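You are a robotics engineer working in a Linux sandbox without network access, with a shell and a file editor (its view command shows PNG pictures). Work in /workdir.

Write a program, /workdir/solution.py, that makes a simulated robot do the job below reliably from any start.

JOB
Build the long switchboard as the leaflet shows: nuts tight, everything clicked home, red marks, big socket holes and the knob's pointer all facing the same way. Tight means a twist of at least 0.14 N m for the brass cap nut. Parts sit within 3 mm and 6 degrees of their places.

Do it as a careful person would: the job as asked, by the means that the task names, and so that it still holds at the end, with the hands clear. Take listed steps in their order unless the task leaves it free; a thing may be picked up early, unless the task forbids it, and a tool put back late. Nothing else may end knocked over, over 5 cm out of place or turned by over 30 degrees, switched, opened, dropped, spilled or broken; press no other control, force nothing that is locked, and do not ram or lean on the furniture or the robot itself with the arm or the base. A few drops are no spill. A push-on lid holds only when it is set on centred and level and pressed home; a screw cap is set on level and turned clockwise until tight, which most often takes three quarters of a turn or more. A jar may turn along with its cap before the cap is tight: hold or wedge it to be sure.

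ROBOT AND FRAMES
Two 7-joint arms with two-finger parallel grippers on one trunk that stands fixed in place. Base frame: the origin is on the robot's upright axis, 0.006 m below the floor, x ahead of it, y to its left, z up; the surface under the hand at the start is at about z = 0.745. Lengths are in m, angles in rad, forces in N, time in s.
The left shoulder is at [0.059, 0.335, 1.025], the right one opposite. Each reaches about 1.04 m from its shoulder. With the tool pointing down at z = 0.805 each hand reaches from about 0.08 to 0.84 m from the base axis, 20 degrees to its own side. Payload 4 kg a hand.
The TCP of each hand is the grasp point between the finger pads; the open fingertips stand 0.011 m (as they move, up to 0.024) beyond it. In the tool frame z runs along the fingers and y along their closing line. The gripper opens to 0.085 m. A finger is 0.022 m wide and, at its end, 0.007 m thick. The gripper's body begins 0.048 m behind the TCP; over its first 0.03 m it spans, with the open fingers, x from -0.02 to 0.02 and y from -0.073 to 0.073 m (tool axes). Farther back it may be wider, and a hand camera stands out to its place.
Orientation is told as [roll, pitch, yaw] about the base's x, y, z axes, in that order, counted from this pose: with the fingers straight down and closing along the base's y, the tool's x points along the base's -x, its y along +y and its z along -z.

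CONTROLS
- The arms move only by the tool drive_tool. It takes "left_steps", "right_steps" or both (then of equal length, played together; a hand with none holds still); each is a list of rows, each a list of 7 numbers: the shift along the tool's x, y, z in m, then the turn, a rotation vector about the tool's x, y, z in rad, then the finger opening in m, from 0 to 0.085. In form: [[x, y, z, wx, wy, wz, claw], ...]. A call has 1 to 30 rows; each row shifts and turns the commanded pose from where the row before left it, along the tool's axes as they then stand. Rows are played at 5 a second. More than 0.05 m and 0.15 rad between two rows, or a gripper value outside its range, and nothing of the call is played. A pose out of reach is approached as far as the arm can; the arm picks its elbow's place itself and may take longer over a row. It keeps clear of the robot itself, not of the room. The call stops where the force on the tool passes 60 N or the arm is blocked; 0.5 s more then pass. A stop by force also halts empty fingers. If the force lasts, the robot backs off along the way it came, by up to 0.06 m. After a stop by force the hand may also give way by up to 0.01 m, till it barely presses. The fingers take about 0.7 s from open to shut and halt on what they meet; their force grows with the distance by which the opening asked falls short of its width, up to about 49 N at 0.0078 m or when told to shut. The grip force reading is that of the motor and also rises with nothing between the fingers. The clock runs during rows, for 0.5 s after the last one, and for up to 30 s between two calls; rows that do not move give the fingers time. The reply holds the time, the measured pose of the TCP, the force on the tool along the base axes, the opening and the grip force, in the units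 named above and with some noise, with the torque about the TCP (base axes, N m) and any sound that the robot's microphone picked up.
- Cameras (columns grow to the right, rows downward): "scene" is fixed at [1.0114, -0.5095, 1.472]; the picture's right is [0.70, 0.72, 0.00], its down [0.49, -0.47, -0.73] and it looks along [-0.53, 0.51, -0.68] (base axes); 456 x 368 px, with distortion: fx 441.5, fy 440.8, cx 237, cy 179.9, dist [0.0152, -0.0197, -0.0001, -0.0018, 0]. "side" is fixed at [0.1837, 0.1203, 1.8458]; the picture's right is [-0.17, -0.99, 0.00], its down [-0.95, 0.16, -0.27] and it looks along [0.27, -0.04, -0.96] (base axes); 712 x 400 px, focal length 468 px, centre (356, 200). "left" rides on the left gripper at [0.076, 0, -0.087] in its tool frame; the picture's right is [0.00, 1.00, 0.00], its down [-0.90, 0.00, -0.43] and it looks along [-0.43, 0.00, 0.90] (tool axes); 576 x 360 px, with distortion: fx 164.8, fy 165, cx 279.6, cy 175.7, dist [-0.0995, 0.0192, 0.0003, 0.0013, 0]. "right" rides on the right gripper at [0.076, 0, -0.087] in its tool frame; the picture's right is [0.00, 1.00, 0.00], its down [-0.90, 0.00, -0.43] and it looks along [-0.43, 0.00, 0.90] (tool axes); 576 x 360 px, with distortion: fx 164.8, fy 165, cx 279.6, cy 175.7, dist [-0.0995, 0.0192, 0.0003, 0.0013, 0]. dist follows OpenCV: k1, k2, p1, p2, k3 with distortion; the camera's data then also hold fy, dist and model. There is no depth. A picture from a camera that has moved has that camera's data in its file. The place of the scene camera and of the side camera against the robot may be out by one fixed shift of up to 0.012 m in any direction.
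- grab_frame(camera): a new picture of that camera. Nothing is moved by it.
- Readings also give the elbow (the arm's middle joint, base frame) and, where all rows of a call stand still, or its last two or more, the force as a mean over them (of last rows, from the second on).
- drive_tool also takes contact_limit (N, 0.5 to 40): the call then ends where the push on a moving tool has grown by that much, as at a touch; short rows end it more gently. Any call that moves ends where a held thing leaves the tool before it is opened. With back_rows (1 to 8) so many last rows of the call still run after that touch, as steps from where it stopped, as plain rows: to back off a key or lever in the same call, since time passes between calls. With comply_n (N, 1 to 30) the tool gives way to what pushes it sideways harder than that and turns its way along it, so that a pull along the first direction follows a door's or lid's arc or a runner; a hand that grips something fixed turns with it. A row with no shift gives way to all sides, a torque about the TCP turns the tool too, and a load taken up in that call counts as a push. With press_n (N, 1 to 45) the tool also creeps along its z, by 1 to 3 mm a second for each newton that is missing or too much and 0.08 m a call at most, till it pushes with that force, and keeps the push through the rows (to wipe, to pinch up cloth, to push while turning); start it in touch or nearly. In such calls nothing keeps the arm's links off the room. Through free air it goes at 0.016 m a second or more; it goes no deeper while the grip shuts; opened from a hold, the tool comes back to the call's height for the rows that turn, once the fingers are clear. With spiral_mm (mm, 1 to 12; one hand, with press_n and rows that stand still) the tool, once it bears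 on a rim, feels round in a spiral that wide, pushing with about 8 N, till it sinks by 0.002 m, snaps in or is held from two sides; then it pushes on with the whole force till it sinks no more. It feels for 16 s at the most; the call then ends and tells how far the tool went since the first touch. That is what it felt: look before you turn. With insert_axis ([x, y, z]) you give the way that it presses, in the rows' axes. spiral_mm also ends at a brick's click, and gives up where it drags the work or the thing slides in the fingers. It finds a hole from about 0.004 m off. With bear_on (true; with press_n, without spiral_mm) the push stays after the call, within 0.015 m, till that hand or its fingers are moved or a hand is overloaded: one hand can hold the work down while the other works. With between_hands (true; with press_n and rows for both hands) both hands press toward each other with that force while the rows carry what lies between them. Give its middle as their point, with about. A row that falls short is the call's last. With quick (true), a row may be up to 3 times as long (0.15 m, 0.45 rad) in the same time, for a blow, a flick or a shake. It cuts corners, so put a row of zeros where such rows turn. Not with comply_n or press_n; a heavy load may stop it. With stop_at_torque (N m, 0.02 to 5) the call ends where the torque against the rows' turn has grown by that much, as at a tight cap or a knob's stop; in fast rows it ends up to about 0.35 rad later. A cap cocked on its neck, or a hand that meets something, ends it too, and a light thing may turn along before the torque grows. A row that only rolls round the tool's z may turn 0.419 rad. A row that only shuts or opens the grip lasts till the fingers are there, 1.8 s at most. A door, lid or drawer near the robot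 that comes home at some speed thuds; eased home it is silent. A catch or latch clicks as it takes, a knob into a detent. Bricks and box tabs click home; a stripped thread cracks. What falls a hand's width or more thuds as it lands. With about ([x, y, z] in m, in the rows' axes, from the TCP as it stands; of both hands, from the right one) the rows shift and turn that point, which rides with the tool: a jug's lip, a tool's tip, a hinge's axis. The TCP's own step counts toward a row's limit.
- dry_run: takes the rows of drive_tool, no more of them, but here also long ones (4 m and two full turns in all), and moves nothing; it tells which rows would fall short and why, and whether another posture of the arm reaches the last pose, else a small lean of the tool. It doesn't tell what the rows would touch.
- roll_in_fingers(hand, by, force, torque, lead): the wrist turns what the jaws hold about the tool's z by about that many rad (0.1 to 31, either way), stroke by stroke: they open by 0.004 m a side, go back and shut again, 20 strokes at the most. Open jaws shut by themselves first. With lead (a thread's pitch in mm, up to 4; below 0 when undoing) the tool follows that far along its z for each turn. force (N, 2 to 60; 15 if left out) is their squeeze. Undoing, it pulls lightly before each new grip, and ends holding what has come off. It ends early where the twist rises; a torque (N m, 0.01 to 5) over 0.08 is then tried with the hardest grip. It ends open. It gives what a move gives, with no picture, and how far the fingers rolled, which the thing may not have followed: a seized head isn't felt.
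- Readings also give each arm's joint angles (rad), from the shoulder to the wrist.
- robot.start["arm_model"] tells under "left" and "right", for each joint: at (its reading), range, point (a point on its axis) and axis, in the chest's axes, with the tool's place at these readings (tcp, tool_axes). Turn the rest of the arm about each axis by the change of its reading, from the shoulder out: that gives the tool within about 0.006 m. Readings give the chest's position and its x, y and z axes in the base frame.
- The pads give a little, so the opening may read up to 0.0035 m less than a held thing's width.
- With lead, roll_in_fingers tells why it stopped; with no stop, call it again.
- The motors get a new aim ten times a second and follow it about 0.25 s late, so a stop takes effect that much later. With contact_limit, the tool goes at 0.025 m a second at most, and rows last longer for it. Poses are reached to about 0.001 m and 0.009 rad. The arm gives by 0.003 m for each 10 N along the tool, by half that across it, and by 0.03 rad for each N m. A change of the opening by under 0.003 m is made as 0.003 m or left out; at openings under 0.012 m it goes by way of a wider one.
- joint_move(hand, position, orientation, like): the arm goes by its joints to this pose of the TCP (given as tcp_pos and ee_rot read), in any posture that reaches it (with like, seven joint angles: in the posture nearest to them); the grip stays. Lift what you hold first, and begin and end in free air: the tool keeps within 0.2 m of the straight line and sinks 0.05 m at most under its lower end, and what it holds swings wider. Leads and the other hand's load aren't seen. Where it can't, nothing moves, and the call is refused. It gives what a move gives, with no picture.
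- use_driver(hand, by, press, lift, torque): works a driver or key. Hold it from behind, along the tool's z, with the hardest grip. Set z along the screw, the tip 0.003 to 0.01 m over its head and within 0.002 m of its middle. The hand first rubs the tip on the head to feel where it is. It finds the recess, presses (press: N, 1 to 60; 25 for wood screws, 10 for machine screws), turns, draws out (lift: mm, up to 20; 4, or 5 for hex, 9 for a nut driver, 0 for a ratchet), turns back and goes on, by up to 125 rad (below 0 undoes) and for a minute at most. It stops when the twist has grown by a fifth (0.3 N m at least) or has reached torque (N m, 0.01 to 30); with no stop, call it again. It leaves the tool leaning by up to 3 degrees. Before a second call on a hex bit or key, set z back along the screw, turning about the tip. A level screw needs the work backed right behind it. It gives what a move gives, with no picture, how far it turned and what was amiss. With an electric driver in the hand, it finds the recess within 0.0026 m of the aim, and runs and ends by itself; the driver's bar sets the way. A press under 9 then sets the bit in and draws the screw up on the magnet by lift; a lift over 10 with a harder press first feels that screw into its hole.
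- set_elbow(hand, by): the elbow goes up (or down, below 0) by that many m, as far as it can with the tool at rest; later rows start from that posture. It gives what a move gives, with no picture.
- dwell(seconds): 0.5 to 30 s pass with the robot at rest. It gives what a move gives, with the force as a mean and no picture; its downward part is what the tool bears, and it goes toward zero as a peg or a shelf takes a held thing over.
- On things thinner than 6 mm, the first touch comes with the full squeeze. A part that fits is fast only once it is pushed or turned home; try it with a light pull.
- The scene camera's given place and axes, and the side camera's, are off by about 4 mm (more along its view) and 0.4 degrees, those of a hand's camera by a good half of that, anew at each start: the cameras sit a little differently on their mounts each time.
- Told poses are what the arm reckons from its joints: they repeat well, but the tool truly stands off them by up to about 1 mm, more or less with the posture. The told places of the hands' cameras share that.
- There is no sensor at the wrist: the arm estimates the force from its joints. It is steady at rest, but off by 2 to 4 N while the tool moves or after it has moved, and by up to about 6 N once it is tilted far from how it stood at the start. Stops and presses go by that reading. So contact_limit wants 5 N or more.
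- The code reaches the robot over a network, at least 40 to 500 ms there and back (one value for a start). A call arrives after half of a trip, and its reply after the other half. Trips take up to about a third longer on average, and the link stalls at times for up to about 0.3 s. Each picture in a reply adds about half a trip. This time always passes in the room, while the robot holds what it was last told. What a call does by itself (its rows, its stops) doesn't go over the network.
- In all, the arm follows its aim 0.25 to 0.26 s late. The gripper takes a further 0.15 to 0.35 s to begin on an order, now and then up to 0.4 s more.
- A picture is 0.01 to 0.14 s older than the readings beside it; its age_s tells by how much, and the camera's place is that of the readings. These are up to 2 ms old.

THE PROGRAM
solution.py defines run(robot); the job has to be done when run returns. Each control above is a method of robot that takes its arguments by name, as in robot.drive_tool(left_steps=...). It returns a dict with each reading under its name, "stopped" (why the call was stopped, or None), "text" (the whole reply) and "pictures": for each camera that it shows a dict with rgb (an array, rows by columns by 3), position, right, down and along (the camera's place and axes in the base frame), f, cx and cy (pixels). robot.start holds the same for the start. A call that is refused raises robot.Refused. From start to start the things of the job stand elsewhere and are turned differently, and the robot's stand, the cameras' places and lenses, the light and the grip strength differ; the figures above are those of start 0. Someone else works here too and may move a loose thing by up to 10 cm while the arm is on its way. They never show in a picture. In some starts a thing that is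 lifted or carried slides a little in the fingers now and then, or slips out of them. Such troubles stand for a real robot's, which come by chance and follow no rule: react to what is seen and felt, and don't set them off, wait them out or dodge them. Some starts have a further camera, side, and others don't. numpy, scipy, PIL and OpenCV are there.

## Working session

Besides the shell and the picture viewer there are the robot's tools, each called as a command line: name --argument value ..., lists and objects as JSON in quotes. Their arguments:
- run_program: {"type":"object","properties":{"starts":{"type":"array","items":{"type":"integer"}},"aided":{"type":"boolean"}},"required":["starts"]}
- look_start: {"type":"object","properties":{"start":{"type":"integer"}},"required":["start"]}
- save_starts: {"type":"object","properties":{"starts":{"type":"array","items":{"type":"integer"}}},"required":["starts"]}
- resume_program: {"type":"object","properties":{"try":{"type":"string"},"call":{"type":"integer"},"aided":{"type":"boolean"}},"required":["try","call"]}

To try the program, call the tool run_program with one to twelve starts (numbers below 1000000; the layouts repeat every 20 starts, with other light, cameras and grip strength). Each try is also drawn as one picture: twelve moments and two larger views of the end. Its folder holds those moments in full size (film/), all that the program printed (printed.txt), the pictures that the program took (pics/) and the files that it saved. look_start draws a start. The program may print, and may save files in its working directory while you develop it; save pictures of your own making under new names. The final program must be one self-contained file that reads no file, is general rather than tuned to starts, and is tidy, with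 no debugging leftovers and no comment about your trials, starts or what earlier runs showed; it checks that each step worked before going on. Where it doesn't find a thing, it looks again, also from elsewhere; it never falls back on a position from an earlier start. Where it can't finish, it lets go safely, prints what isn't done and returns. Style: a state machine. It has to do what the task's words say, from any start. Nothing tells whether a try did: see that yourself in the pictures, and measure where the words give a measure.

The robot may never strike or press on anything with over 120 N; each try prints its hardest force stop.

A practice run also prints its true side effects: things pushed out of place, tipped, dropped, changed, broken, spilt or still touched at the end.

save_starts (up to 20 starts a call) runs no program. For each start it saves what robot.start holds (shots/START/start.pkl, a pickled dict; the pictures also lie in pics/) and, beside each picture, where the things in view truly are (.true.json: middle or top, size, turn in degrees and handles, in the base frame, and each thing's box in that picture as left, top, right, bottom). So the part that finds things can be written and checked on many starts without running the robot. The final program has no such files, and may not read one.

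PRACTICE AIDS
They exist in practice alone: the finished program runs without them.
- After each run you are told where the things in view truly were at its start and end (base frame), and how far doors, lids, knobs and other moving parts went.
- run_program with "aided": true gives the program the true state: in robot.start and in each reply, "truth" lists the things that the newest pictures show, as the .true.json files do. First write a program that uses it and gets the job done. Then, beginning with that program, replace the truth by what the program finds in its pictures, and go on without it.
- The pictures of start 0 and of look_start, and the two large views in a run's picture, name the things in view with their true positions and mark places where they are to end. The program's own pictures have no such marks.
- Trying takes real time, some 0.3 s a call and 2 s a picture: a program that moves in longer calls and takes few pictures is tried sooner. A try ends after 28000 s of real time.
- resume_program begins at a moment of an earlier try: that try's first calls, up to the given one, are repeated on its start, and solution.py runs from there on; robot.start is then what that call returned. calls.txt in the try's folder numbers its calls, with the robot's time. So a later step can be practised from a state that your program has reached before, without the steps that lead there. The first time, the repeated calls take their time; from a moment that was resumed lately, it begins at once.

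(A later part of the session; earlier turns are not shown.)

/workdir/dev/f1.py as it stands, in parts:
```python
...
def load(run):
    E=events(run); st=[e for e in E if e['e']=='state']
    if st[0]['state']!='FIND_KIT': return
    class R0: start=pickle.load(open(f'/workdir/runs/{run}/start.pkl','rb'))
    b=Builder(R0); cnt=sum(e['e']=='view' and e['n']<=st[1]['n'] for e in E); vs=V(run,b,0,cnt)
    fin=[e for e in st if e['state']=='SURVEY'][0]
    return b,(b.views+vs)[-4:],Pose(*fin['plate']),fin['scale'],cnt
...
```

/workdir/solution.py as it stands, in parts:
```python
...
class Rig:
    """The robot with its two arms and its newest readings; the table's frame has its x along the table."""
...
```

```bash
cd /workdir; cat src/55_grasps.py; ls dev
```

```text
# ---------------------------------------------------------------------------
# Choosing grasps and ways
# ---------------------------------------------------------------------------

MOST_LEAN, PITCH_STEP = 56, 7.5
SKEWS = (0, -12, 12, -24, 24)
HOVER = 0.025
PAD_SPOTS = np.array(list(product((0, -6, 6), (-3, 0, 2, 3.7, 6, 8.5))))
FINGER_GAPS = ((5 * MM, 0.0), (2.5 * MM, 3.0))

# How near the hand may come to things: (pads or rest of the hand, mm beside, mm above, cost of coming nearer)
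MARGINS = [(0, 0, 0.5, np.inf), (1, 3, 1, np.inf), (0, 1, 1.5, 4), (0, 2, 2.2, 2), (0, 4, 2.8, 1), (1, 10, 7, 3)]

# For fitting a part: how far the tool may be pitched against it, and from how high (mm) it may slide into its seat
FITTING = dict(plate=(31, 6), nut=(0, 0), knob=(23, 1), carrier=(23, 2), **dict.fromkeys(CUTOUT_SIZE, (23, 6.5)))

# How many degrees short of standing upright, and of lying on its side, a part may be let go and still settle there
SETTLING = dict(switch=(6, 30), lamp=(8, 32), holder=(10, 30), socket=(22, 32), fan=(25, 25), knob=(30, 15),
                nut=(22, 15), carrier=(3, 15))


def backed_off(tool, by=HOVER):
    return tool.shifted(-by * tool.R[:, 2])


def equivalent_seats(seat, kind):
    return [seat @ Pose(R=spin(Z, degrees)) for degrees in range(0, 360, SYMMETRY.get(kind, 360))]


@dataclass
class Grasp:
    """The tool's pose in a part's frame, the width held, and the opening before and after."""
    tool: Pose
    width: float
    opening: float
    cost: float


class Handle:
    """Two opposite faces of a part."""

    def __init__(self, shape, solids, axis, for_fitting):
        skin = np.vstack([solid.skin(1.0) for solid in solids])
        faces = [skin[(skin[:, 3:6] @ way > 0.999) & (skin[:, :3] @ way > np.max(skin[:, :3] @ way) - 0.5)]
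                 for way in (axis, -axis)]
        first, second = (face[:, :3].mean(0) * shape.size for face in faces)
        self.axis, self.for_fitting = axis, for_fitting
        self.centre, self.width = (first + second) / 2, float((first - second) @ axis)
        self.faces = [((face[:, :3] * shape.size - self.centre) / MM, face[:, 7]) for face in faces]
        around = shape.cloud - self.centre
        beyond = (np.abs(around @ axis) - self.width / 2) / MM
        self.in_the_way = around[(beyond > 0.4) & (beyond < 25)][::3] / MM
        self.lopsided = 12 * (np.linalg.norm(self.centre - shape.centre) > 25 * MM)

    @lru_cache(None)
    def approaches(self, skew):
        """The tool's axes for every way to close on these faces, each with its holding costs."""
        ahead = X if self.axis[2] else -Z
        axes = [spin(self.axis, degrees) @ axes_along(ahead, side * self.axis) @ spin(X, skew)
                for degrees in np.arange(0, 360, PITCH_STEP) for side in (1, -1)]
        return [(R, costs) for R in axes for costs in [self.holding_costs(R)] if costs.min() < np.inf]

    def holding_costs(self, R):
        """How poor the hold is with the fingertips at each of PAD_SPOTS."""
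        offset, depth = PAD_SPOTS.T[..., None]
        hold = 1
        for points, areas in self.faces:
            x, _, z = (points @ R).T
            inside_pad = 5 - np.hypot(np.maximum(np.abs(x - offset) - 6, 0), np.maximum(z - depth + 5, 0))
            hold = np.minimum(hold, ramp(inside_pad, 0, 4) @ areas / min(0.6 * areas.sum(), 60))
        x, _, z = (self.in_the_way @ R).T
        possible = (hold > 0.15) & ~np.any((np.abs(x - offset) < 12.5) & (z < depth + 1), 1)
        costs = -7 * np.log(np.maximum(hold, 0.1)) + np.abs(PAD_SPOTS - [0, 3.7]) @ [0.12, 0.1] + self.lopsided
        return np.where(possible, costs, np.inf)

    def grazing_costs(self, R, ups, floors):
        """How near the hand comes to level ground, for each of PAD_SPOTS and each way up of the part."""
        up = ups @ R
        tools = (ups @ self.centre - floors - up[:, 2] * fingertip(self.width)) / MM + PAD_SPOTS @ up[:, ::2].T
        lows = [tools + np.min(cloud @ up.T, 0) / MM for cloud in hand_clouds(self.width, self.width)]
        return sum(np.where(lows[piece] < above, penalty, 0) for piece, _, above, penalty in MARGINS)

    def grasps(self, R):
        """The grasps with these tool axes; where they meet the faces askew, the fingers open wider."""
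        skew = abs(R[:, 2] @ self.axis)
        return [Grasp(Pose(self.centre + R @ [offset, 0, depth] * MM - R[:, 2] * fingertip(self.width), R),
                      self.width, min(self.width + 2 * gap + 0.04 * round(skew, 2), WIDE_OPEN),
                      cost + extra + 30 * skew)
                for (offset, depth), cost in zip(PAD_SPOTS, self.holding_costs(R)) if cost < np.inf
                for gap, extra in FINGER_GAPS]


class Terrain:
    """The heights of everything that a hand must keep clear of."""

    def __init__(self, bench, height):
        self.bench = bench
        self.widened = {beside: cv2.dilate(height, round_window(2 * beside + 1)) for _, beside, _, _ in MARGINS}

    def headroom(self, points, beside):
        """By how many mm all these points lie above whatever is within so many mm beside them."""
        points = self.bench.local(points)
        return float(np.min(points[..., 2] - self.widened[beside][cells_under(points)]))

    def crowding(self, tool, grasp, margins=MARGINS):
        """The cost of the hand's nearness to things in a grasp and on its way in."""
        clouds, cost = [tool(cloud) for cloud in hand_clouds(grasp.width, grasp.opening)], 0
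        for back, (piece, beside, above, penalty) in product((0, HOVER / 2), margins):
            if self.headroom(clouds[piece] - back * tool.R[:, 2], beside) < above:
                cost += penalty / (2 if back else 1)
                if cost == np.inf:
                    break
        return cost

    def lift_needed(self, tool, cloud):
        """How far a pose must be raised for these points of the hand and its load to travel safely."""
        return max(0.0, (16 - self.headroom(tool(cloud), 10)) * MM)

    def route(self, arm, goal, cloud):
        """Stops that lead up, across at the lowest safe height, and down to a goal."""
        level = [Pose([*pose.p[:2], max(arm.aim.p[2], goal.p[2])], pose.R) for pose in (arm.aim, goal)]
        lift = max(self.lift_needed(pose, cloud) for pose in arm.path(level[0], level, 0.015, 0.15))
        return [arm.within_reach(pose.shifted(Z * lift)) for pose in level] + [goal]

    def free_spots(self):
        """Places on the bare board with room to set a part down, each with a cost for its tightness."""
        room = cv2.distanceTransform(np.uint8(self.widened[0] == BOARD_TOP), cv2.DIST_L2, 5)
        spots = np.array([(x, y, BOARD_TOP) for x in range(-360, 361, 60) for y in (-155, -125, -95)])
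        return [(self.bench.world(spot), 3 * ramp(free, 60, 30))
                for spot, free in zip(spots, room[cells_under(spots)]) if free > 30]


@dataclass
class Plan:
    """One pick and place: straight into the part's seat, or to a spot where it can be taken better."""
    arm: Arm
    part: Part
    grasp: Grasp
    goal: Pose
    fits: bool
    cost: float

    @property
    def pick(self):
        return self.part.pose @ self.grasp.tool

    @property
    def place(self):
        return self.goal @ self.grasp.tool


class Planner:
    """Finds the cheapest next move of a part toward its seat; fee is the cost of setting it down on the way."""

    def __init__(self, arms, terrain, part, seat, fee):
        self.arms, self.terrain, self.part, self.fee = arms, terrain, part, fee
        self.seats = equivalent_seats(seat, part.kind)
        self.most_pitch, self.slide = FITTING[part.kind]

    def best(self):
        plan = self.search(self.sketches([], [0]), None)
        if self.part.kind in RESTS and (plan is None or plan.cost > self.fee):
            spots = self.terrain.free_spots()
            plan = self.search(self.sketches(spots, [0]), plan) or self.search(self.sketches(spots, SKEWS), None)
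        return plan

    def fitting_cost(self, handle, R):
        pitch = degrees_between(R[:, 2], -Z)
        square = handle.for_fitting and abs(R[:, 2] @ handle.axis) < 0.01
        return (pitch / 12) ** 2 if square and pitch < self.most_pitch + 0.1 else np.inf

    def releases(self):
        """Attitudes to let go in: upright, nearly so, on its side, nearly so, and as it lies now."""
        shape, up = self.part.shape, self.part.pose.R[2]
        hinges = [handle.axis for handle in shape.handles if handle.for_fitting] if shape.kind in ROUND else [Y]
        hinge = min(hinges, key=lambda axis: abs(up @ axis))
        hinge = hinge if np.cross(up, Z) @ hinge > 0 else -hinge
        lying, (to_stand, to_lie) = RESTS[shape.kind][1], SETTLING[shape.kind]
        tilts = [0, to_stand] * int(up[2] < 0.85) + [lying, lying + to_lie] * int(up[2] < -0.2)
        as_it_lies = self.terrain.bench.box.R.T @ self.part.pose.R if tilts else np.eye(3)
        return np.array([spin(hinge, tilt) for tilt in tilts] + [as_it_lies])

    def stopovers(self, releases, spots):
        shape = self.part.shape
        for release, degrees, (spot, _) in product(releases, range(0, 360, 30), spots):
            R = self.terrain.bench.box.R @ spin(Z, degrees) @ release
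            yield Pose(spot - R @ shape.centre * [1, 1, 0] - Z * np.min(shape.corners @ R[2]), R)

    def sketches(self, spots, skews):
        """Ways to hold the part and places to take it, with a rough cost of all the moves that it then needs."""
        releases = self.releases() if spots else np.zeros((0, 3, 3))
        goals = self.seats + list(self.stopovers(releases, spots))
        poses, ups = stacked([self.part.pose] + goals), releases[:, 2]
        floors, holds, tables = np.min(self.part.shape.corners @ ups.T, 0), [], []
        for handle, skew in product(self.part.shape.handles, skews):
            for R, holding in handle.approaches(skew):
                fitting = self.fitting_cost(handle, R)
                if spots or fitting < np.inf:
                    tools = poses @ Pose(handle.centre - R[:, 2] * 0.017, R)
                    leaning = np.where(-tools.R[:, 2, 2] < np.cos(np.radians(MOST_LEAN)), np.inf, 0)
                    grazing = handle.grazing_costs(R, ups, floors)
                    holds += [(arm, handle, R) for arm in self.arms]
                    tables += [(np.float32(arm.strain(tools) + leaning), [fitting], holding, grazing)
                               for arm in self.arms]
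        strains, fitting, holding, grazing = map(np.array, zip(*tables))
        picking, seating, passing = np.split(strains, [1, 1 + len(self.seats)], 1)
        seating += fitting
        if spots:
            passing += self.outlook(passing.reshape(len(holds), len(ups), -1, len(spots)), seating.min(1),
                                    holding, grazing, [tightness for _, tightness in spots]).ravel()
        upright = self.part.pose.tilt < 35 or self.part.kind not in RESTS
        costs = picking + np.hstack([seating + (0 if upright else np.inf), passing])
        return sorted([(costs[row, column], *holds[row], goals[column], column < len(self.seats))
                       for row in np.flatnonzero(costs.min(1) < np.inf)
                       for column in np.argsort(costs[row])[:40].tolist()], key=lambda sketch: sketch[0])

    def outlook(self, strains, seating, holding, grazing, tightness):
        """The cost of stopping over in each attitude, turn and spot, with the up to three moves that follow."""
        nearly = np.arange(grazing.shape[2]) % 2
        carrying = holding + seating[:, None]
        for _ in range(3):
            onward = np.min(strains + np.min(grazing + carrying[..., None], 1)[..., None, None], 0)
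            costs = onward[np.arange(len(nearly)) - nearly] + 2 * nearly[:, None, None] + tightness + self.fee
            placing = np.min(strains + costs, (2, 3))
            carrying = np.minimum(carrying, holding + np.min(grazing + placing[:, None], 2))
        return costs

    def search(self, sketches, best):
        """The cheapest plan once the hold and the room for the hand are counted in."""
        bound, known = best.cost if best else np.inf, {}
        for rough_cost, arm, handle, R, goal, fits in sketches:
            if rough_cost >= bound:
                break
            key = (handle, R.tobytes())
            if key not in known:
                known[key] = [(grasp.cost + self.terrain.crowding(self.part.pose @ grasp.tool, grasp), grasp)
                              for grasp in handle.grasps(R) if rough_cost + grasp.cost < bound]
            for cost, grasp in known[key]:
                if rough_cost + cost < bound:
                    place = (goal @ grasp.tool).shifted(Z * self.slide * MM * fits)
                    cost += rough_cost + self.terrain.crowding(place, grasp, MARGINS[:2] if fits else MARGINS)
                    if cost < bound:
                        best, bound = Plan(arm, self.part, grasp, goal, fits, cost), cost - 0.3
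        return best


a1.py
a2.py
a3.py
cal.pkl
calib.py
calls.py
cfg.json
cl.sh
data.py
e1.py
e2.py
e3.py
e4.py
e5.py
e6.py
e7.py
e8.py
e9.py
ed.py
f1.py
h1.py
harness.py
ins.py
k1.py
k2.py
k3.py
k4.py
k5.py
k6.py
kin.py
lg.sh
mk.sh
mock.py
n1.py
off.py
p1.py
p2.py
r1.py
r10.py
r11.py
r12.py
r13.py
r14.py
r2.py
r3.py
r4.py
r5.py
r6.py
r7.py
r8.py
r9.py
resume.json
show.py
sl.sh
tr.sh
truth.py
w1.py
x2.py
x3.py
x4.py
x5.py
xlib.py
```

```bash
cd /workdir && cat src/20_arms.py
```

```text
# ---------------------------------------------------------------------------
# The arms
# ---------------------------------------------------------------------------

TABLE_HEIGHT = 0.745
TABLE_AHEAD = Pose([0.5, 0, TABLE_HEIGHT], spin(Z, -90))
AIM_TOLERANCE = (1.5 * MM, 1.0)
WINDING_LIMIT = 2.7
ACROSS_LIMIT = 0.27
MOST_PRESS, GIVE_PER_NEWTON = 45, 0.58 * MM
FREE_LEFT, FREE_RIGHT = 0.8, 0.7
HAND_ROOM, ELBOW_ROOM = 0.12, 0.11
USUAL_POSTURE = [0.0, 0.35, 0.0, 1.75, 0.0, 1.05, 0.0]
LEFT_THE_TOOL = "left the tool"


class Setback(Exception):
    """A step did not work; the message says how."""


class Astray(Setback):
    """A part is not in the seat where it was left."""


def lean_of(R):
    """The level rotation vector that swings a tool from straight down to these axes."""
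    axis = np.cross(-Z, R[..., 2])
    return unit(axis) * np.arctan2(np.linalg.norm(axis, axis=-1), -R[..., 2, 2])[..., None]


def heading_of(R):
    """The tool's turn about the upright once its lean is taken out."""
    return np.arctan2(-R[..., 1, 0] - R[..., 0, 1], R[..., 1, 1] - R[..., 0, 0])


def wrapped(angle):
    return (angle + np.pi) % (2 * np.pi) - np.pi


def pointing_down(degrees, pitch=0.0):
    """Tool axes with this heading, pitched about the fingers' closing line."""
    return spin(Z, degrees) @ TOOL_DOWN @ spin(Y, pitch)


class Arm:
    """One arm: its readings, its camera and its moves."""

    def __init__(self, rig, name):
        self.rig, self.name = rig, name
        self.side = 1 if name == "left" else -1
        model = rig.readings["arm_model"][name]
        shoulder, elbow, wrist = np.array(model["point"])[1::2]
        self.shoulder = shoulder + rig.readings["chest position"]
        upper, fore, self.hand = np.linalg.norm(np.diff([shoulder, elbow, wrist, model["tcp"]], axis=0), axis=1)
        self.limbs = upper, fore
        folded = np.sqrt(upper ** 2 + fore ** 2 + 2 * upper * fore * np.cos(model["range"][3][1]))
        self.span = (folded + 0.02, upper + fore - 0.013)
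        self.shunned = []
        self.camera = Camera(rig.readings["pictures"][name], self.pose)
        self.opening = WIDE_OPEN
        self.aim = self.pose

    def reading(self, key):
        return np.array(self.rig.readings[f"{self.name}_{key}"])

    @property
    def pose(self):
        return Pose(self.reading("tcp_pos"), Rotation.from_euler("xyz", self.reading("ee_rot")).as_matrix() @ TOOL_DOWN)

    @property
    def width(self):
        return float(np.clip(self.reading("grip_width"), 0, WIDE_OPEN))

    @property
    def holding(self):
        return self.opening == 0 and self.width > 3 * MM

    def to_wrist(self, p, R):
        return p - self.hand * R[..., 2] - self.shoulder

    def room(self, points):
        """How far points lie short of the table's end on this arm's side, beyond which the room is not free."""
        return (FREE_LEFT if self.side > 0 else FREE_RIGHT) + self.side * self.rig.table.inverse(points)[..., 0]

    def hand_room(self, tools):
        return np.minimum(self.room(tools.p), self.room(tools.p - self.hand * tools.R[..., 2])) - HAND_ROOM

    def winding(self, p, R):
        """The heading at which the last joint stands mid-range, and how far this pose is from it."""
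        reach = self.to_wrist(p, R)
        middle = np.arctan2(reach[..., 1], reach[..., 0]) + np.pi
        return middle, wrapped(heading_of(R) - middle)

    def strain(self, tools):
        """How awkward a pose, or each of a stack, is for this arm; infinite where it is out of reach."""
        reach = self.to_wrist(tools.p, tools.R)
        distance = np.linalg.norm(reach, axis=-1)
        raised = np.linalg.norm(reach + 0.05 * Z, axis=-1)
        spare = np.minimum(np.minimum(distance, raised) - self.span[0], self.span[1] - np.maximum(distance, raised))
        wound = np.abs(self.winding(tools.p, tools.R)[1])
        across = -np.minimum(self.side * tools.p[..., 1], self.side * (reach + self.shoulder)[..., 1])
        elbow = sum(self.elbow_circle(tools)[:2])
        bend = np.sum(unit(np.cross(np.cross(Z, reach), self.shoulder + reach - elbow)) * tools.R[..., 2], -1)
        elbow_room = self.room(elbow) - 0.14 * ramp(bend, 0.25, 0.1)
        cost = ((np.arccos(np.clip(-tools.R[..., 2, 2], -1, 1)) / 0.45) ** 2 + 2 * ramp(spare, 0.04, 0)
                + 0.2 * wound + 5 * ramp(wound, 2, WINDING_LIMIT) + 3 * ramp(across, -0.2, ACROSS_LIMIT)
                + 6 * ramp(bend, 0.3, -0.2) + 6 * ramp(elbow_room, 0.2, ELBOW_ROOM))
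        possible = ((spare > 0) & (wound < WINDING_LIMIT) & (across < ACROSS_LIMIT)
                    & (self.hand_room(tools) > 0) & (elbow_room > ELBOW_ROOM))
        for pose in self.shunned:
            possible &= (np.linalg.norm(tools.p - pose.p, axis=-1) > 0.05) | (np.sum(tools.R * pose.R, (-1, -2)) < 2.97)
        return np.where(possible, cost, np.inf)

    def within_reach(self, tool):
        """A pose moved level until it is over the table and the arm reaches it with its upper arm leaning forward."""
        reach, (upper, fore) = self.to_wrist(tool.p, tool.R), self.limbs
        level = np.linalg.norm(reach[:2])
        least = max((fore + 0.06) ** 2 - (upper - reach[2]) ** 2, 0.2 ** 2)
        limits = np.sqrt(np.maximum(np.add(self.span, [0.01, 0]) ** 2 - reach[2] ** 2, least))
        tool = tool.shifted(reach * [1, 1, 0] * (np.clip(level, *limits) / level - 1))
        return tool.shifted(self.rig.table.R[:, 0] * self.side * max(-self.hand_room(tool), 0))

    def path(self, start, stops, stride, swing):
        """Poses through these stops that turn the way round which the last joint allows."""
        middle, wound = self.winding(start.p, start.R)
        joint = -self.side * self.reading("joint angles")[6] if start is self.aim else wound
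        here = np.r_[start.p, lean_of(start.R), middle + joint + wrapped(wound - joint)]
        for stop in stops:
            way = np.r_[stop.p, lean_of(stop.R), sum(self.winding(stop.p, stop.R))] - here
            count = int(max(np.linalg.norm(way[:3]) / stride, (np.linalg.norm(way[3:6]) + abs(way[6])) / swing)) + 1
            for _ in range(count):
                here = here + way / count
                yield Pose(here[:3], turn(here[3:6]) @ turn(Z * here[6]) @ TOOL_DOWN)

    def rows(self, stops, stride=0.045, swing=0.14):
        poses = [self.aim, *self.path(self.aim, stops, stride, swing)]
        steps = [last.inverse @ pose for last, pose in zip(poses, poses[1:])]
        return [[*map(float, step.p), *map(float, turn_vector(step.R)), self.opening] for step in steps]

    def elbow_circle(self, tools):
        """The circle on which the elbow can swing in each pose: its middle, its upward and its outward radius."""
        reach, (upper, fore) = self.to_wrist(tools.p, tools.R), self.limbs
        distance = np.linalg.norm(reach, axis=-1, keepdims=True)
        along = (upper ** 2 - fore ** 2 + distance ** 2) / (2 * distance)
        leftward = unit(np.cross(Z, reach)) * np.sqrt(np.maximum(upper ** 2 - along ** 2, 1e-4))
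        return self.shoulder + along * unit(reach), np.cross(unit(reach), leftward), self.side * leftward

    def swivel(self):
        middle, upward, outward = self.elbow_circle(self.pose)
        return np.arctan2(*np.array([outward, upward]) @ (self.reading("elbow") - middle))

    def raise_elbow(self):
        """Bring the elbow back up where it has drifted far aside or toward the table's end."""
        if not -0.7 < self.swivel() < 0.12 + 0.58 * ramp(self.room(self.reading("elbow")), ELBOW_ROOM, 0.25):
            self.rig.call("set_elbow", hand=self.name, by=0.3)
            self.aim = self.pose

    def rise_clear(self):
        self.go(self.within_reach(self.pose.shifted(Z * max(TABLE_HEIGHT + 0.16 - self.pose.p[2], 0))), exact=False)

    def untangle(self):
        """Bring an arm whose shoulder or wrist has wound round and bends the wrong way back to its usual posture."""
        joints = self.reading("joint angles")
        if np.any((joints[[1, 5]] < 0) & (np.abs(joints[[2, 4]]) > 1.5)):
            place = [0.48, 0.28 * self.side, TABLE_HEIGHT + 0.25]
            self.rise_clear()
            self.go(self.within_reach(Pose(place, self.pose.R)), exact=False)
            with suppress(Setback):
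                self.rig.call("joint_move", hand=self.name, position=place, orientation=[0, 0, np.pi],
                              like=USUAL_POSTURE)
            self.aim = self.pose

    def stage_toward(self, goal):
        """The farthest pose on the way to a goal up to which the elbow stays clear, however it drifts."""
        self.raise_elbow()
        if np.less(self.aim.gap(goal), (0.04, 10)).all():
            return goal
        poses = list(self.path(self.aim, [goal], 0.03, 0.13))[:-1] + [goal]
        shift, degrees = self.aim.gap(poses[0])
        drift = (2 * shift + np.radians(degrees) / 2) * np.arange(1, len(poses) + 1)
        swivels = self.swivel() + np.outer(np.linspace(-1, 1, 9), drift)[..., None]
        middle, upward, outward = self.elbow_circle(stacked(poses))
        elbows = middle + np.cos(swivels) * upward + np.sin(swivels) * outward
        clear = np.all((self.room(elbows) > ELBOW_ROOM) & (elbows[..., 2] > self.rig.table.p[2] + 0.15), 0)
        return poses[max(np.argmin(np.r_[clear[:28], False]) - 1, 0)]

    def first_out_of_reach(self, stops):
        """The first pose on the way through these stops that the robot says it would not reach, or None."""
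        self.raise_elbow()
        for stride, swing in ((0.15, 0.5), (0.3, 1.0), (1.0, 2.0)):
            rows = self.rows(stops, stride, swing)
            if len(rows) <= 30:
                break
        try:
            answer = self.rig.robot.dry_run(**{f"{self.name}_steps": rows})["text"]
        except self.rig.robot.Refused:
            return None
        short = re.search(r"fall short: row (\d+)", answer)
        return short and list(self.path(self.aim, stops, stride, swing))[int(short[1]) - 1]

    def rest(self, count):
        return [[0.0] * 6 + [self.opening]] * count

    def follow(self, rows):
        """Keep track of the commanded pose, which the next rows start from, with the readings as a check."""
        for row in rows:
            self.aim = self.aim @ Pose(row[:3], turn(row[3:6]))
        pose = self.pose
        astray = self.rig.readings["stopped"] or np.greater(pose.gap(self.aim), AIM_TOLERANCE).any()
        trust = 1.0 if astray else 0.3 if np.any(rows, 0)[:6].any() else 0.0
        self.aim = self.aim.toward(pose, trust)

    def drive(self, rows, **options):
        return self.rig.drive({self: rows}, **options)

    def go(self, *stops, **options):
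        for stop in stops:
            if np.greater(self.aim.gap(stop), (0.1 * MM, 0.1)).any():
                self.rig.go({self: stop}, **options)

    def feel(self, goal, stride=3 * MM, force=6.0):
        """Creep toward a pose; tells whether a touch stopped the tool."""
        if self.drive(self.rows([goal], stride, 0.03), contact_limit=force)["stopped"]:
            return True
        self.aim = goal
        return False

    def press(self, force, way=-Z, **options):
        """Push one way and keep pushing; what exceeds the robot's own press is added by driving deeper."""
        axis = (unit(way) @ self.pose.R).tolist()
        self.drive(self.rest(5), press_n=min(force, MOST_PRESS), insert_axis=axis, **options)
        if force > MOST_PRESS and not self.rig.readings["stopped"]:
            self.drive(self.rows([self.aim.shifted(way * (force - MOST_PRESS) * GIVE_PER_NEWTON)], MM) + self.rest(2))

    def ease(self, force, way=-Z):
        """Take back a push, which leaves the commanded pose beyond the tool unless a stop ended it."""
        if not self.rig.readings["stopped"]:
            self.drive(self.rows([self.aim.shifted(-way * force * GIVE_PER_NEWTON)], 0.008) + self.rest(1))
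        self.aim = self.pose

    def grip(self, opening):
        if opening != self.opening:
            self.opening = float(opening)
            self.drive(self.rest(3))

    def look(self):
        picture = self.rig.robot.grab_frame(camera=self.name)["pictures"][self.name]
        return View(self.camera, picture, self.width)


class Rig:
    """The robot with its two arms and its newest readings; the table's frame has its x along the table."""

    def __init__(self, robot):
        self.robot = robot
        self.readings = robot.start
        self.clicks = 0
        self.table = TABLE_AHEAD
        self.arms = [Arm(self, name) for name in HANDS]

    def call(self, control, **arguments):
        try:
            self.readings = getattr(self.robot, control)(**arguments)
        except self.robot.Refused as refusal:
            raise Setback(f"{control} was refused: {refusal}") from None
        self.clicks += "snap" in str(self.readings.get("heard"))
        return self.readings

    def drive(self, rows, **options):
        """Play rows for one arm or both, as many as one call takes."""
        count = min(max(map(len, rows.values())), 30)
        rows = {arm: (own + arm.rest(count))[:count] for arm, own in rows.items()}
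        holding = any(arm.holding for arm in rows)
        self.call("drive_tool", **{f"{arm.name}_steps": own for arm, own in rows.items()}, **options)
        for arm in self.arms:
            arm.follow(rows.get(arm, arm.rest(1)))
        if holding and LEFT_THE_TOOL in str(self.readings["stopped"]):
            raise Setback("it slipped out of the fingers")
        return self.readings

    def go(self, goals, quick=False, exact=True):
        """Move one arm or both through free air, stage by stage, and make sure that they got there."""
        pace, misses = dict(stride=0.08, swing=0.26) if quick else {}, 0
        while goals:
            stages = {arm: arm.stage_toward(goal) for arm, goal in goals.items()}
            rows = {arm: arm.rows([stage], **pace) + arm.rest(1) for arm, stage in stages.items()}
            stopped = self.drive(rows, quick=quick)["stopped"]
            if stopped and LEFT_THE_TOOL not in stopped:
                raise Setback(stopped)
            short = [arm for arm, stage in stages.items() if np.greater(arm.pose.gap(stage), AIM_TOLERANCE).any()]
            misses += bool(short)
            if misses == 4:
                short[0].shunned.append(goals[short[0]])
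                raise Setback("a pose was out of reach")
            goals = {arm: goal for arm, goal in goals.items() if (exact if arm in short else stages[arm] is not goal)}
```

View /workdir/runs/038_start88/film.png

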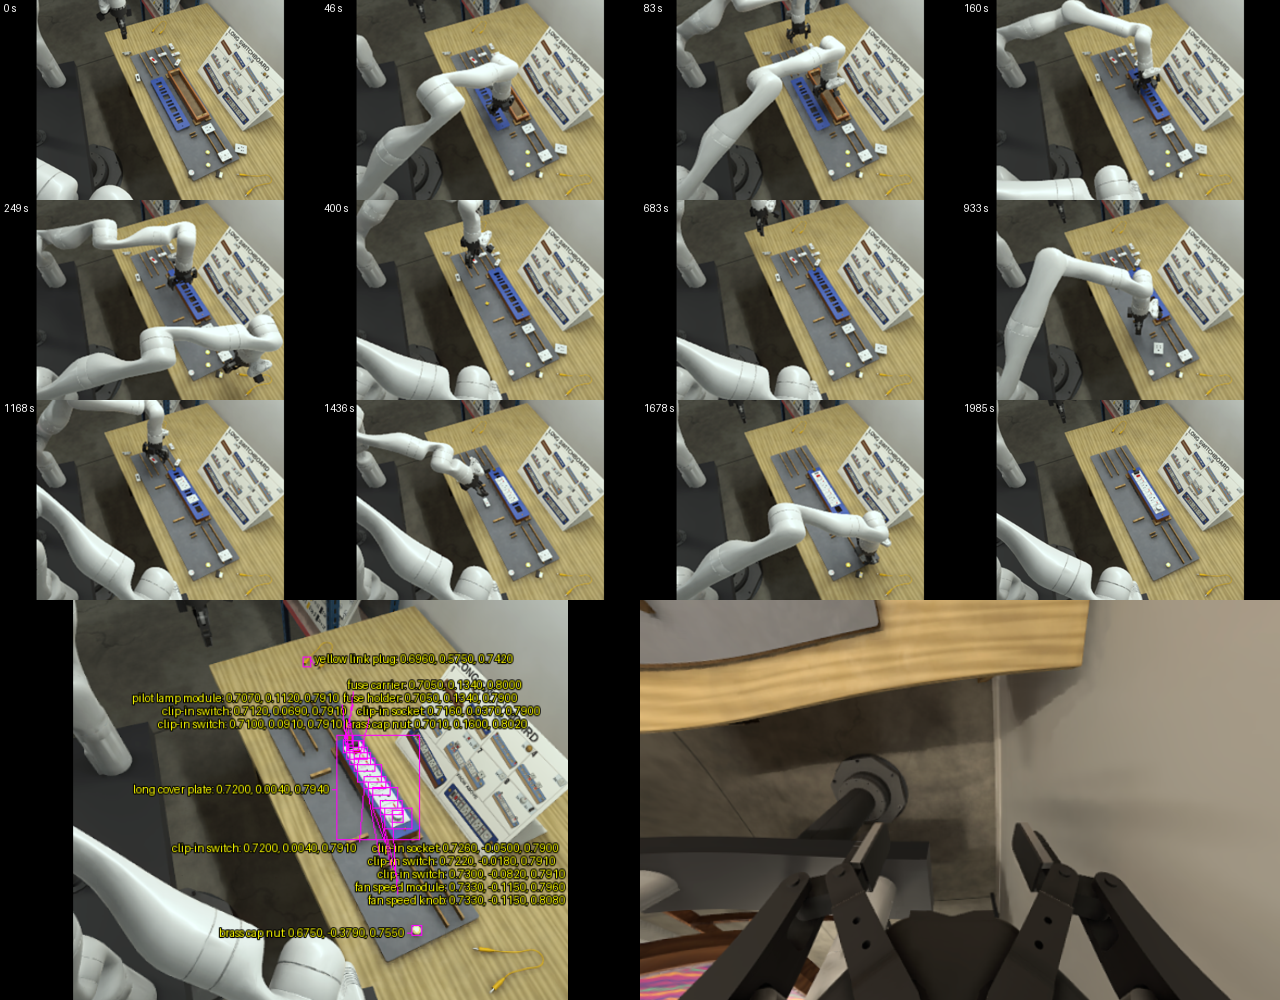

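```bash
cd /workdir && cat src/60_skills.py; cat dev/mock.py | head -80
```

```text
# ---------------------------------------------------------------------------
# What one arm can do
# ---------------------------------------------------------------------------

SHUT, ON_FLANGE_ENDS, BESIDE_CUTOUTS, BESIDE_FLANGES = 0.0, 0.036, 0.05, 0.061
SURELY_ENTERED, LOOSELY_SEATED = 4.5 * MM, 8.5 * MM
NUT_TORQUE, NUT_PITCH = 0.28, 0.8
FINGER_ROOM, TWISTING_DEPTH, TWISTING_SQUEEZE = 12 * MM, 7.5 * MM, 6 * MM

# A held part that stays so many mm above its seat has landed on the rim
ON_THE_RIM = dict(plate=9, nut=8, knob=8, carrier=9, switch=9.5, socket=9.5, holder=12, lamp=12, fan=12)

# Where a part lies in the tool frame in the three pictures that fix its pose
PART_IN_VIEWS = np.array([[0.1, 0.09, 0.055], [0.1, -0.09, 0.055], [-0.015, 0, 0.055]])


def parking_pose(arm):
    return arm.within_reach(Pose([0.4, 0.52 * arm.side, TABLE_HEIGHT + 0.22], pointing_down(180)))


def camera_over(arm, frame, point, heading, roll=0):
    """The reachable tool pose that brings the camera nearest to a point of the plate's or the box's frame."""
    R = frame.R @ pointing_down(heading + 90) @ spin(X, roll)
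    return arm.within_reach(Pose(frame(point) - R @ CAMERA_ON_TOOL, R))


def viewpoints(arm, terrain, point, heading):
    """Poses near a heading from which the arm sees a point from three sides; they lean where it is far or very near."""
    hinge, cloud = unit(np.cross(point - arm.shoulder, Z)), np.vstack(hand_clouds(WIDE_OPEN, WIDE_OPEN))
    choices = []
    for turned, lean in product(range(-90, 91, 30), range(-30, 31, 10)):
        R = spin(hinge, lean) @ pointing_down(heading + turned)
        ideal = [Pose(point - R @ offset, R) for offset in PART_IN_VIEWS]
        tools = [arm.within_reach(tool.shifted(Z * terrain.lift_needed(tool, cloud))) for tool in ideal]
        astray = sum(tool.gap(other)[0] for tool, other in zip(tools, ideal))
        wound = max(abs(arm.winding(tool.p, R)[1]) for tool in tools)
        choices.append((astray / 0.015 + abs(turned) / 30 + abs(lean) / 8 + 30 * ramp(wound, 2, 3), tools))
    return min(choices, key=lambda choice: choice[0])[1]


def fingertips_on(point, R, opening):
    """The pose with these axes in which the lowest part of the fingertips is around a point."""
    pads = hand_clouds(opening, opening)[0] @ R.T
    lowest = pads[pads[:, 2] < pads[:, 2].min() + 0.5 * MM].mean(0)
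    return Pose(point - lowest + R[:, 1] * (lowest @ R[:, 1]), R)


def touching_axes(arm, spot):
    """The easiest tool axes for touching a spot of the plate with the fingers spread across it."""
    pitches = np.arange(-30, 31, 5)
    axes = np.array([spot.R @ pointing_down(heading, pitch) for heading in (0, 180) for pitch in pitches])
    costs = arm.strain(Pose(spot.p - 0.02 * axes[..., 2], axes)) + np.abs(np.tile(pitches, 2)) / 3
    return axes[np.argmin(costs - axes[..., 0] @ arm.aim.R[:, 0])]


def centring_axes(arm, spot):
    """Tool axes for pressing on something round without spinning it.

    The tips bear with their corners, and the two corners lie along the arm's outward thrust.
    """
    axes = np.array([pointing_down(heading, pitch) for heading in range(0, 360, 10) for pitch in (-25, -12, 12, 25)])
    outward = unit((spot.p - arm.shoulder) * [1, 1, 0])
    return axes[np.argmin(arm.strain(Pose(spot.p - 0.02 * axes[..., 2], axes)) + 8 * np.abs(axes[..., 0] @ outward))]


def touch(arm, spot, opening, axes=touching_axes, above=0.014, below=0.004):
    """Feel down with the fingertips; tells how far above the spot they meet something."""
    level = fingertips_on(spot.p, axes(arm, spot), opening)
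    arm.grip(opening)
    arm.go(level.shifted(Z * above))
    if not arm.feel(level.shifted(-Z * (below + 6 * GIVE_PER_NEWTON))):
        raise Astray("the fingertips met nothing")
    return arm.pose.p[2] - level.p[2]


def rise(arm, by=0.015):
    arm.go(arm.aim.shifted(Z * by))


def height_over_seat(arm, seat, plate, opening):
    """How far a part stands above its seat, felt against the plate beside it."""
    part = touch(arm, seat, opening)
    rise(arm)
    beside = touch(arm, seat.shifted(-Z * plate.inverse(seat.p)[2]), BESIDE_FLANGES)
    rise(arm, 0.045)
    return part - beside


def take(arm, plan):
    """Close on the part from the hovering pose and ease it off its bed; gives its pose in the tool frame."""
    grasp = plan.grasp
    swing = fingertip(grasp.width) - fingertip(grasp.opening)
    deepest = backed_off(plan.pick, -swing - 1.5 * MM)
    arm.feel(deepest)
    short = max((deepest.p - arm.pose.p) @ deepest.R[:, 2], 0)
    trouble = short > 5.5 * MM and "the fingers met something on their way in"
    if not trouble:
        arm.go(backed_off(deepest, short + swing + 0.3 * MM), exact=False)
        arm.grip(SHUT)
        if abs(arm.width - grasp.width) > 3 * MM + max(grasp.opening - grasp.width - 10 * MM, 0):
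            trouble = f"the fingers closed to {arm.width / MM:.0f} mm instead of {grasp.width / MM:.0f} mm"
        elif arm.feel(arm.aim.shifted(Z * 0.015), 5 * MM, 10.0):
            trouble = "the part did not come free"
    if trouble:
        arm.grip(grasp.opening)
        arm.shunned.append(plan.pick)
        raise Setback(trouble)
    return grasp.tool.inverse.shifted(Z * (short - MM))


def let_go(arm, tool, opening):
    """Open the fingers and draw back, first centring them over a pose so that neither drags the part along."""
    arm.grip(opening)
    centred = tool.shifted(Z * (arm.pose.p[2] - tool.p[2]))
    if np.greater(arm.pose.gap(centred), AIM_TOLERANCE).any():
        arm.go(centred, exact=False)
    arm.go(backed_off(arm.aim), exact=False)


def put_down(arm, tool, opening):
    """Lower the held part from just above a pose until it bears, and let go."""
    arm.feel(tool.shifted(-Z * 2 * MM))
    let_go(arm, tool, opening)


def slide_in(arm, tool, on_the_rim):
    """Lower the held part into its seat, feeling round for the way in where it lands on the rim."""
    arm.feel(tool.shifted(Z * MM))
    for width, height in ((3, SURELY_ENTERED), (4, on_the_rim), (6, on_the_rim)):
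        if arm.pose.p[2] - tool.p[2] > height:
            arm.press(9, spiral_mm=width)
            arm.ease(9)
    if arm.pose.p[2] - tool.p[2] > on_the_rim:
        raise Setback("it did not enter its seat")


def press_home(arm, seat, opening, axes, slant):
    """Press a part that sits loosely in its seat with the fingertips; tells whether it clicked.

    The arm thrusts outward as it yields, so the push is slanted toward the shoulder.
    """
    if not -2.5 * MM < touch(arm, seat, opening, axes) < LOOSELY_SEATED:
        raise Astray("it is not in its seat")
    way, clicks = -Z - slant * unit((seat.p - arm.shoulder) * [1, 1, 0]), arm.rig.clicks
    for force in (25, 35, 45, 52):
        arm.press(force, way)
        if arm.rig.clicks > clicks:
            break
    arm.ease(force, way)
    rise(arm)
    return arm.rig.clicks > clicks


def twist(arm, seat, width, degrees):
    """Turn a mounted knob or nut, in a grip that slips at about twice the twist that a nut needs."""
    across = seat.inverse @ fingertips_on(seat.p - Z * TWISTING_DEPTH, touching_axes(arm, seat), width)
    first, last = (seat @ Pose(R=spin(Z, share * degrees)) @ across for share in (-0.5, 0.5))
    arm.go(first.shifted(Z * HOVER))
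    arm.feel(first)
    arm.grip(width - TWISTING_SQUEEZE)
    if abs(arm.width - width) > 3 * MM:
        raise Setback("the fingers did not close on it")
    arm.drive(arm.rows([last], swing=0.04) + arm.rest(2))
    arm.grip(width + FINGER_ROOM)
    rise(arm, HOVER)


def screw_tight(arm, seat, plate, width):
    """Roll a nut down its stud until the twist rises; as that reading is rough, turn on until the fingers slip."""
    if not -2 * MM < touch(arm, seat, SHUT) < LOOSELY_SEATED:
        raise Astray("it is not on its stud")
    rise(arm, 0.005)
    for _ in range(6):
        arm.grip(width + FINGER_ROOM)
        upright = pointing_down(np.degrees(heading_of(arm.pose.R)))
        arm.go(fingertips_on(seat.p - Z * TWISTING_DEPTH, upright, width))
        reply = arm.rig.call("roll_in_fingers", hand=arm.name, by=20.0, force=15.0, torque=NUT_TORQUE, lead=NUT_PITCH)
        arm.aim, arm.opening = arm.pose, arm.width
        if "shut on nothing" in str(reply["stopped"]):
            raise Astray("it fell off its stud")
        if "rose to the torque" in str(reply["stopped"]):
            break
    else:
        raise Setback("it did not get tight")
    arm.grip(width + FINGER_ROOM)
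    rise(arm, HOVER)
    twist(arm, seat, width, -45)
    if height_over_seat(arm, seat, plate, SHUT) > 1.5 * MM:
        raise Setback("it jammed before it was down")


"""Kinematic mock: runs the state machine from a checkpoint with stubbed perception, to catch plain errors."""
import os,sys,pickle,tempfile,random
os.environ['OPENBLAS_NUM_THREADS']='1'
os.system('sh /workdir/dev/mk.sh'); sys.dont_write_bytecode=True; sys.path.insert(0,'/workdir')
import solution as S
from solution import *
run_=sys.argv[1]; trouble=float(sys.argv[2]) if len(sys.argv)>2 else 0
os.chdir(tempfile.mkdtemp()); st=pickle.load(open(f'/workdir/runs/{run_}/start.pkl','rb'))
class M:
    class Refused(Exception): pass
    start=st; r=dict(st)
    def drive_tool(s,**k):
        r=s.r=dict(s.r,stopped=None,heard='snap' if k.get('press_n',0)>20 and random.random()<.4 else None)
        for a in b.rig.arms:
            rows=k.get(a.name+'_steps')
            if not rows: continue
            P=a.pose; lim=3 if k.get('quick') else 1; assert len(rows)<=30
            for w in rows:
                assert all(type(x) is float for x in w) and np.linalg.norm(w[:3])<=.05*lim and np.linalg.norm(w[3:6])<=.15*lim and 0<=w[6]<=.085,w
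                P=P@Pose(w[:3],turn(w[3:6]))
                d=np.linalg.norm(a.to_wrist(P.p,P.R))
                if not a.span[0]-.02<d<a.span[1]+.013: print('reach',b.job,state,round(d,3))
            r[a.name+'_elbow']=sum(a.elbow_circle(P)[:2]); r[a.name+'_tcp_pos']=P.p; r[a.name+'_ee_rot']=Rotation.from_matrix(P.R@TOOL_DOWN).as_euler('xyz')
            r[a.name+'_joint angles']=[0]*6+[-a.side*a.winding(P.p,P.R)[1]]; r[a.name+'_grip_width']=w[6] or (b.plan.grasp.width if state is not State.FASTEN else 0)
            if w[6]==0 and random.random()<trouble: r['stopped']=random.choice(['the held thing left the tool','force'])
            r['time_s']+=len(rows)/5+.7
        return r
    def roll_in_fingers(s,**k): return dict(s.r,stopped='rose to the torque')
    def dry_run(s,**k): return dict(text='every row is in reach')
    def set_elbow(s,**k): return s.r
    joint_move=set_elbow
    def grab_frame(s,camera):
        a=b.rig.arms[HANDS.index(camera)]; E=a.pose@a.camera.told_mount
        return dict(pictures={camera:dict(st['pictures'][camera],position=E.p,right=E.R[:,0],down=E.R[:,1],along=E.R[:,2])})
S._S=S._Spy(M()); b=S._S.b=Builder(S._S); restore(b,run_,[e for e in events(run_) if e.get('state')=='CHOOSE'][0])
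S.refit=lambda v,p,*a: (p,Fit(0,1,1)); S.spot_plate=lambda *a: None
f=Arm.feel; Arm.feel=lambda a,g,*r: f(a,g.shifted(Z*.0075),*r)+1 if sys._getframe(1).f_code.co_name=='touch' else f(a,g,*r)
def upd(s,views,near=None):
    p=b.plan.part; t=p.pose.tilt; g=p.pose
    if b.job.stopovers:
        r=max(x for x in RESTS[p.kind] if x<=t+10); R=spin(unit(np.cross(g.R[:,2],Z)),t-r)@g.R; q=p.centre-R@p.shape.centre; q[2]=p.corners[:,2].min()-np.min(p.shape.corners@R[2]); g=Pose(q,R)
    s.expect(Part(p.shape,g,2000))
Stock.update=upd; S.pointer_turn=lambda *a: random.choice([0,5,-80])
state=State.CHOOSE
while state is not State.DONE: state=b.step(state)
import time; print('robot s',S._S.t,'calls',S._S.n,'cpu',time.process_time())
```

save_starts --starts '[88,68,48,28,8,108,128,148,168,188,90,70,50,30,10,110,130,150]'

```text
shots/88: start.pkl, pics/000_scene.true.json, pics/000_right.true.json, pics/000_left.true.json, pics/000_side.true.json
shots/68: start.pkl, pics/000_scene.true.json, pics/000_right.true.json, pics/000_left.true.json, pics/000_side.true.json
shots/48: start.pkl, pics/000_scene.true.json, pics/000_right.true.json, pics/000_left.true.json, pics/000_side.true.json
shots/28: start.pkl, pics/000_scene.true.json, pics/000_right.true.json, pics/000_left.true.json, pics/000_side.true.json
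shots/8: start.pkl, pics/000_scene.true.json, pics/000_right.true.json, pics/000_left.true.json, pics/000_side.true.json
shots/108: start.pkl, pics/000_scene.true.json, pics/000_right.true.json, pics/000_left.true.json, pics/000_side.true.json
shots/128: start.pkl, pics/000_scene.true.json, pics/000_right.true.json, pics/000_left.true.json, pics/000_side.true.json
shots/148: start.pkl, pics/000_scene.true.json, pics/000_right.true.json, pics/000_left.true.json, pics/000_side.true.json
shots/168: start.pkl, pics/000_scene.true.json, pics/000_right.true.json, pics/000_left.true.json, pics/000_side.true.json
shots/188: start.pkl, pics/000_scene.true.json, pics/000_right.true.json, pics/000_left.true.json, pics/000_side.true.json
shots/90: start.pkl, pics/000_scene.true.json, pics/000_right.true.json, pics/000_left.true.json, pics/000_side.true.json
shots/70: start.pkl, pics/000_scene.true.json, pics/000_right.true.json, pics/000_left.true.json, pics/000_side.true.json
shots/50: start.pkl, pics/000_scene.true.json, pics/000_right.true.json, pics/000_left.true.json, pics/000_side.true.json
shots/30: start.pkl, pics/000_scene.true.json, pics/000_right.true.json, pics/000_left.true.json, pics/000_side.true.json
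shots/10: start.pkl, pics/000_scene.true.json, pics/000_right.true.json, pics/000_left.true.json, pics/000_side.true.json
shots/110: start.pkl, pics/000_scene.true.json, pics/000_right.true.json, pics/000_left.true.json, pics/000_side.true.json
shots/130: start.pkl, pics/000_scene.true.json, pics/000_right.true.json, pics/000_left.true.json, pics/000_side.true.json
shots/150: start.pkl, pics/000_scene.true.json, pics/000_right.true.json, pics/000_left.true.json, pics/000_side.true.json
```

```bash
cd /workdir && python - <<'E'
import json,pickle,glob,numpy as np
import solution as S
for s in [88,68,48,28,8,108,128,148,168,188,90,70,50,30,10,110,130,150]:
    st=pickle.load(open(f'shots/{s}/start.pkl','rb'))
    th={}
    for f in glob.glob(f'shots/{s}/pics/*.true.json'):
        j=json.load(open(f)); j=j if isinstance(j,list) else j.get('things',j)
        for t in j: th[t['name']]=t
    class R: start=st
    rig=S.Rig(R); a=rig.arms[1]
    p=th['long cover plate']
    if s==88: print(p); print(a.shoulder,a.limbs,a.hand,a.span); print(st['arm_model']['right'])
    print(s,np.round(p.get('middle'),4),p.get('size'),p.get('turn',p.get('turn_deg')),np.round(a.shoulder,4),np.round(a.span,4))
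E
```

```text
{'name': 'long cover plate', 'centre': [0.614, -0.009, 0.763], 'size': [0.341, 0.074, 0.003], 'yaw': -83.0, 'tilt': 0, 'foot_top_z': [0.762, 0.765], 'box': [119, 171, 239, 208]}
[ 0.057  -0.3343  1.0249] (np.float64(0.42079934648238226), np.float64(0.31445018683409937)) 0.30950008077543373 (np.float64(0.26324783882668124), np.float64(0.7222495333164817))
{'at': [-0.61593, 0.08535, 0.1323, 1.64166, -0.01134, 1.41529, -2.39197], 'range': [[-3.05433, 3.05433], [-2.19911, 2.19911], [-3.05433, 3.05433], [0.03491, 2.53073], [-3.05433, 3.05433], [-2.04204, 2.04204], [-3.05433, 3.05433]], 'point': [[0.06, -0.33, -0.1284], [0.0569, -0.3344, 0.0], [0.0679, -0.35, 0.2096], [0.0868, -0.3556, 0.4192], [0.2419, -0.4912, 0.3868], [0.3186, -0.5624, 0.3704], [0.3188, -0.5623, 0.2029]], 'axis': [[0.0, 0.0, 1.0], [0.5777, 0.8163, 0.0], [-0.0696, 0.0493, -0.9964], [0.6799, 0.7332, -0.0112], [-0.7232, 0.673, 0.1549], [0.6812, 0.7321, 0.0], [0.0, 0.0, 1.0]], 'slides': [False, False, False, False, False, False, False], 'tcp': [0.3188, -0.5623, 0.0609], 'tool_axes': [[-1.0, -0.0002, 0.0], [-0.0002, 1.0, 0.0], [0.0, 0.0, -1.0]]}Traceback (most recent call last):
  File "<stdin>", line 13, in <module>
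    return _wrapfunc(a, 'round', decimals=decimals, out=out)
    return _wrapit(obj, method, *args, **kwds)
    result = getattr(arr, method)(*args, **kwds)
TypeError: unsupported operand type(s) for *: 'NoneType' and 'float'
```

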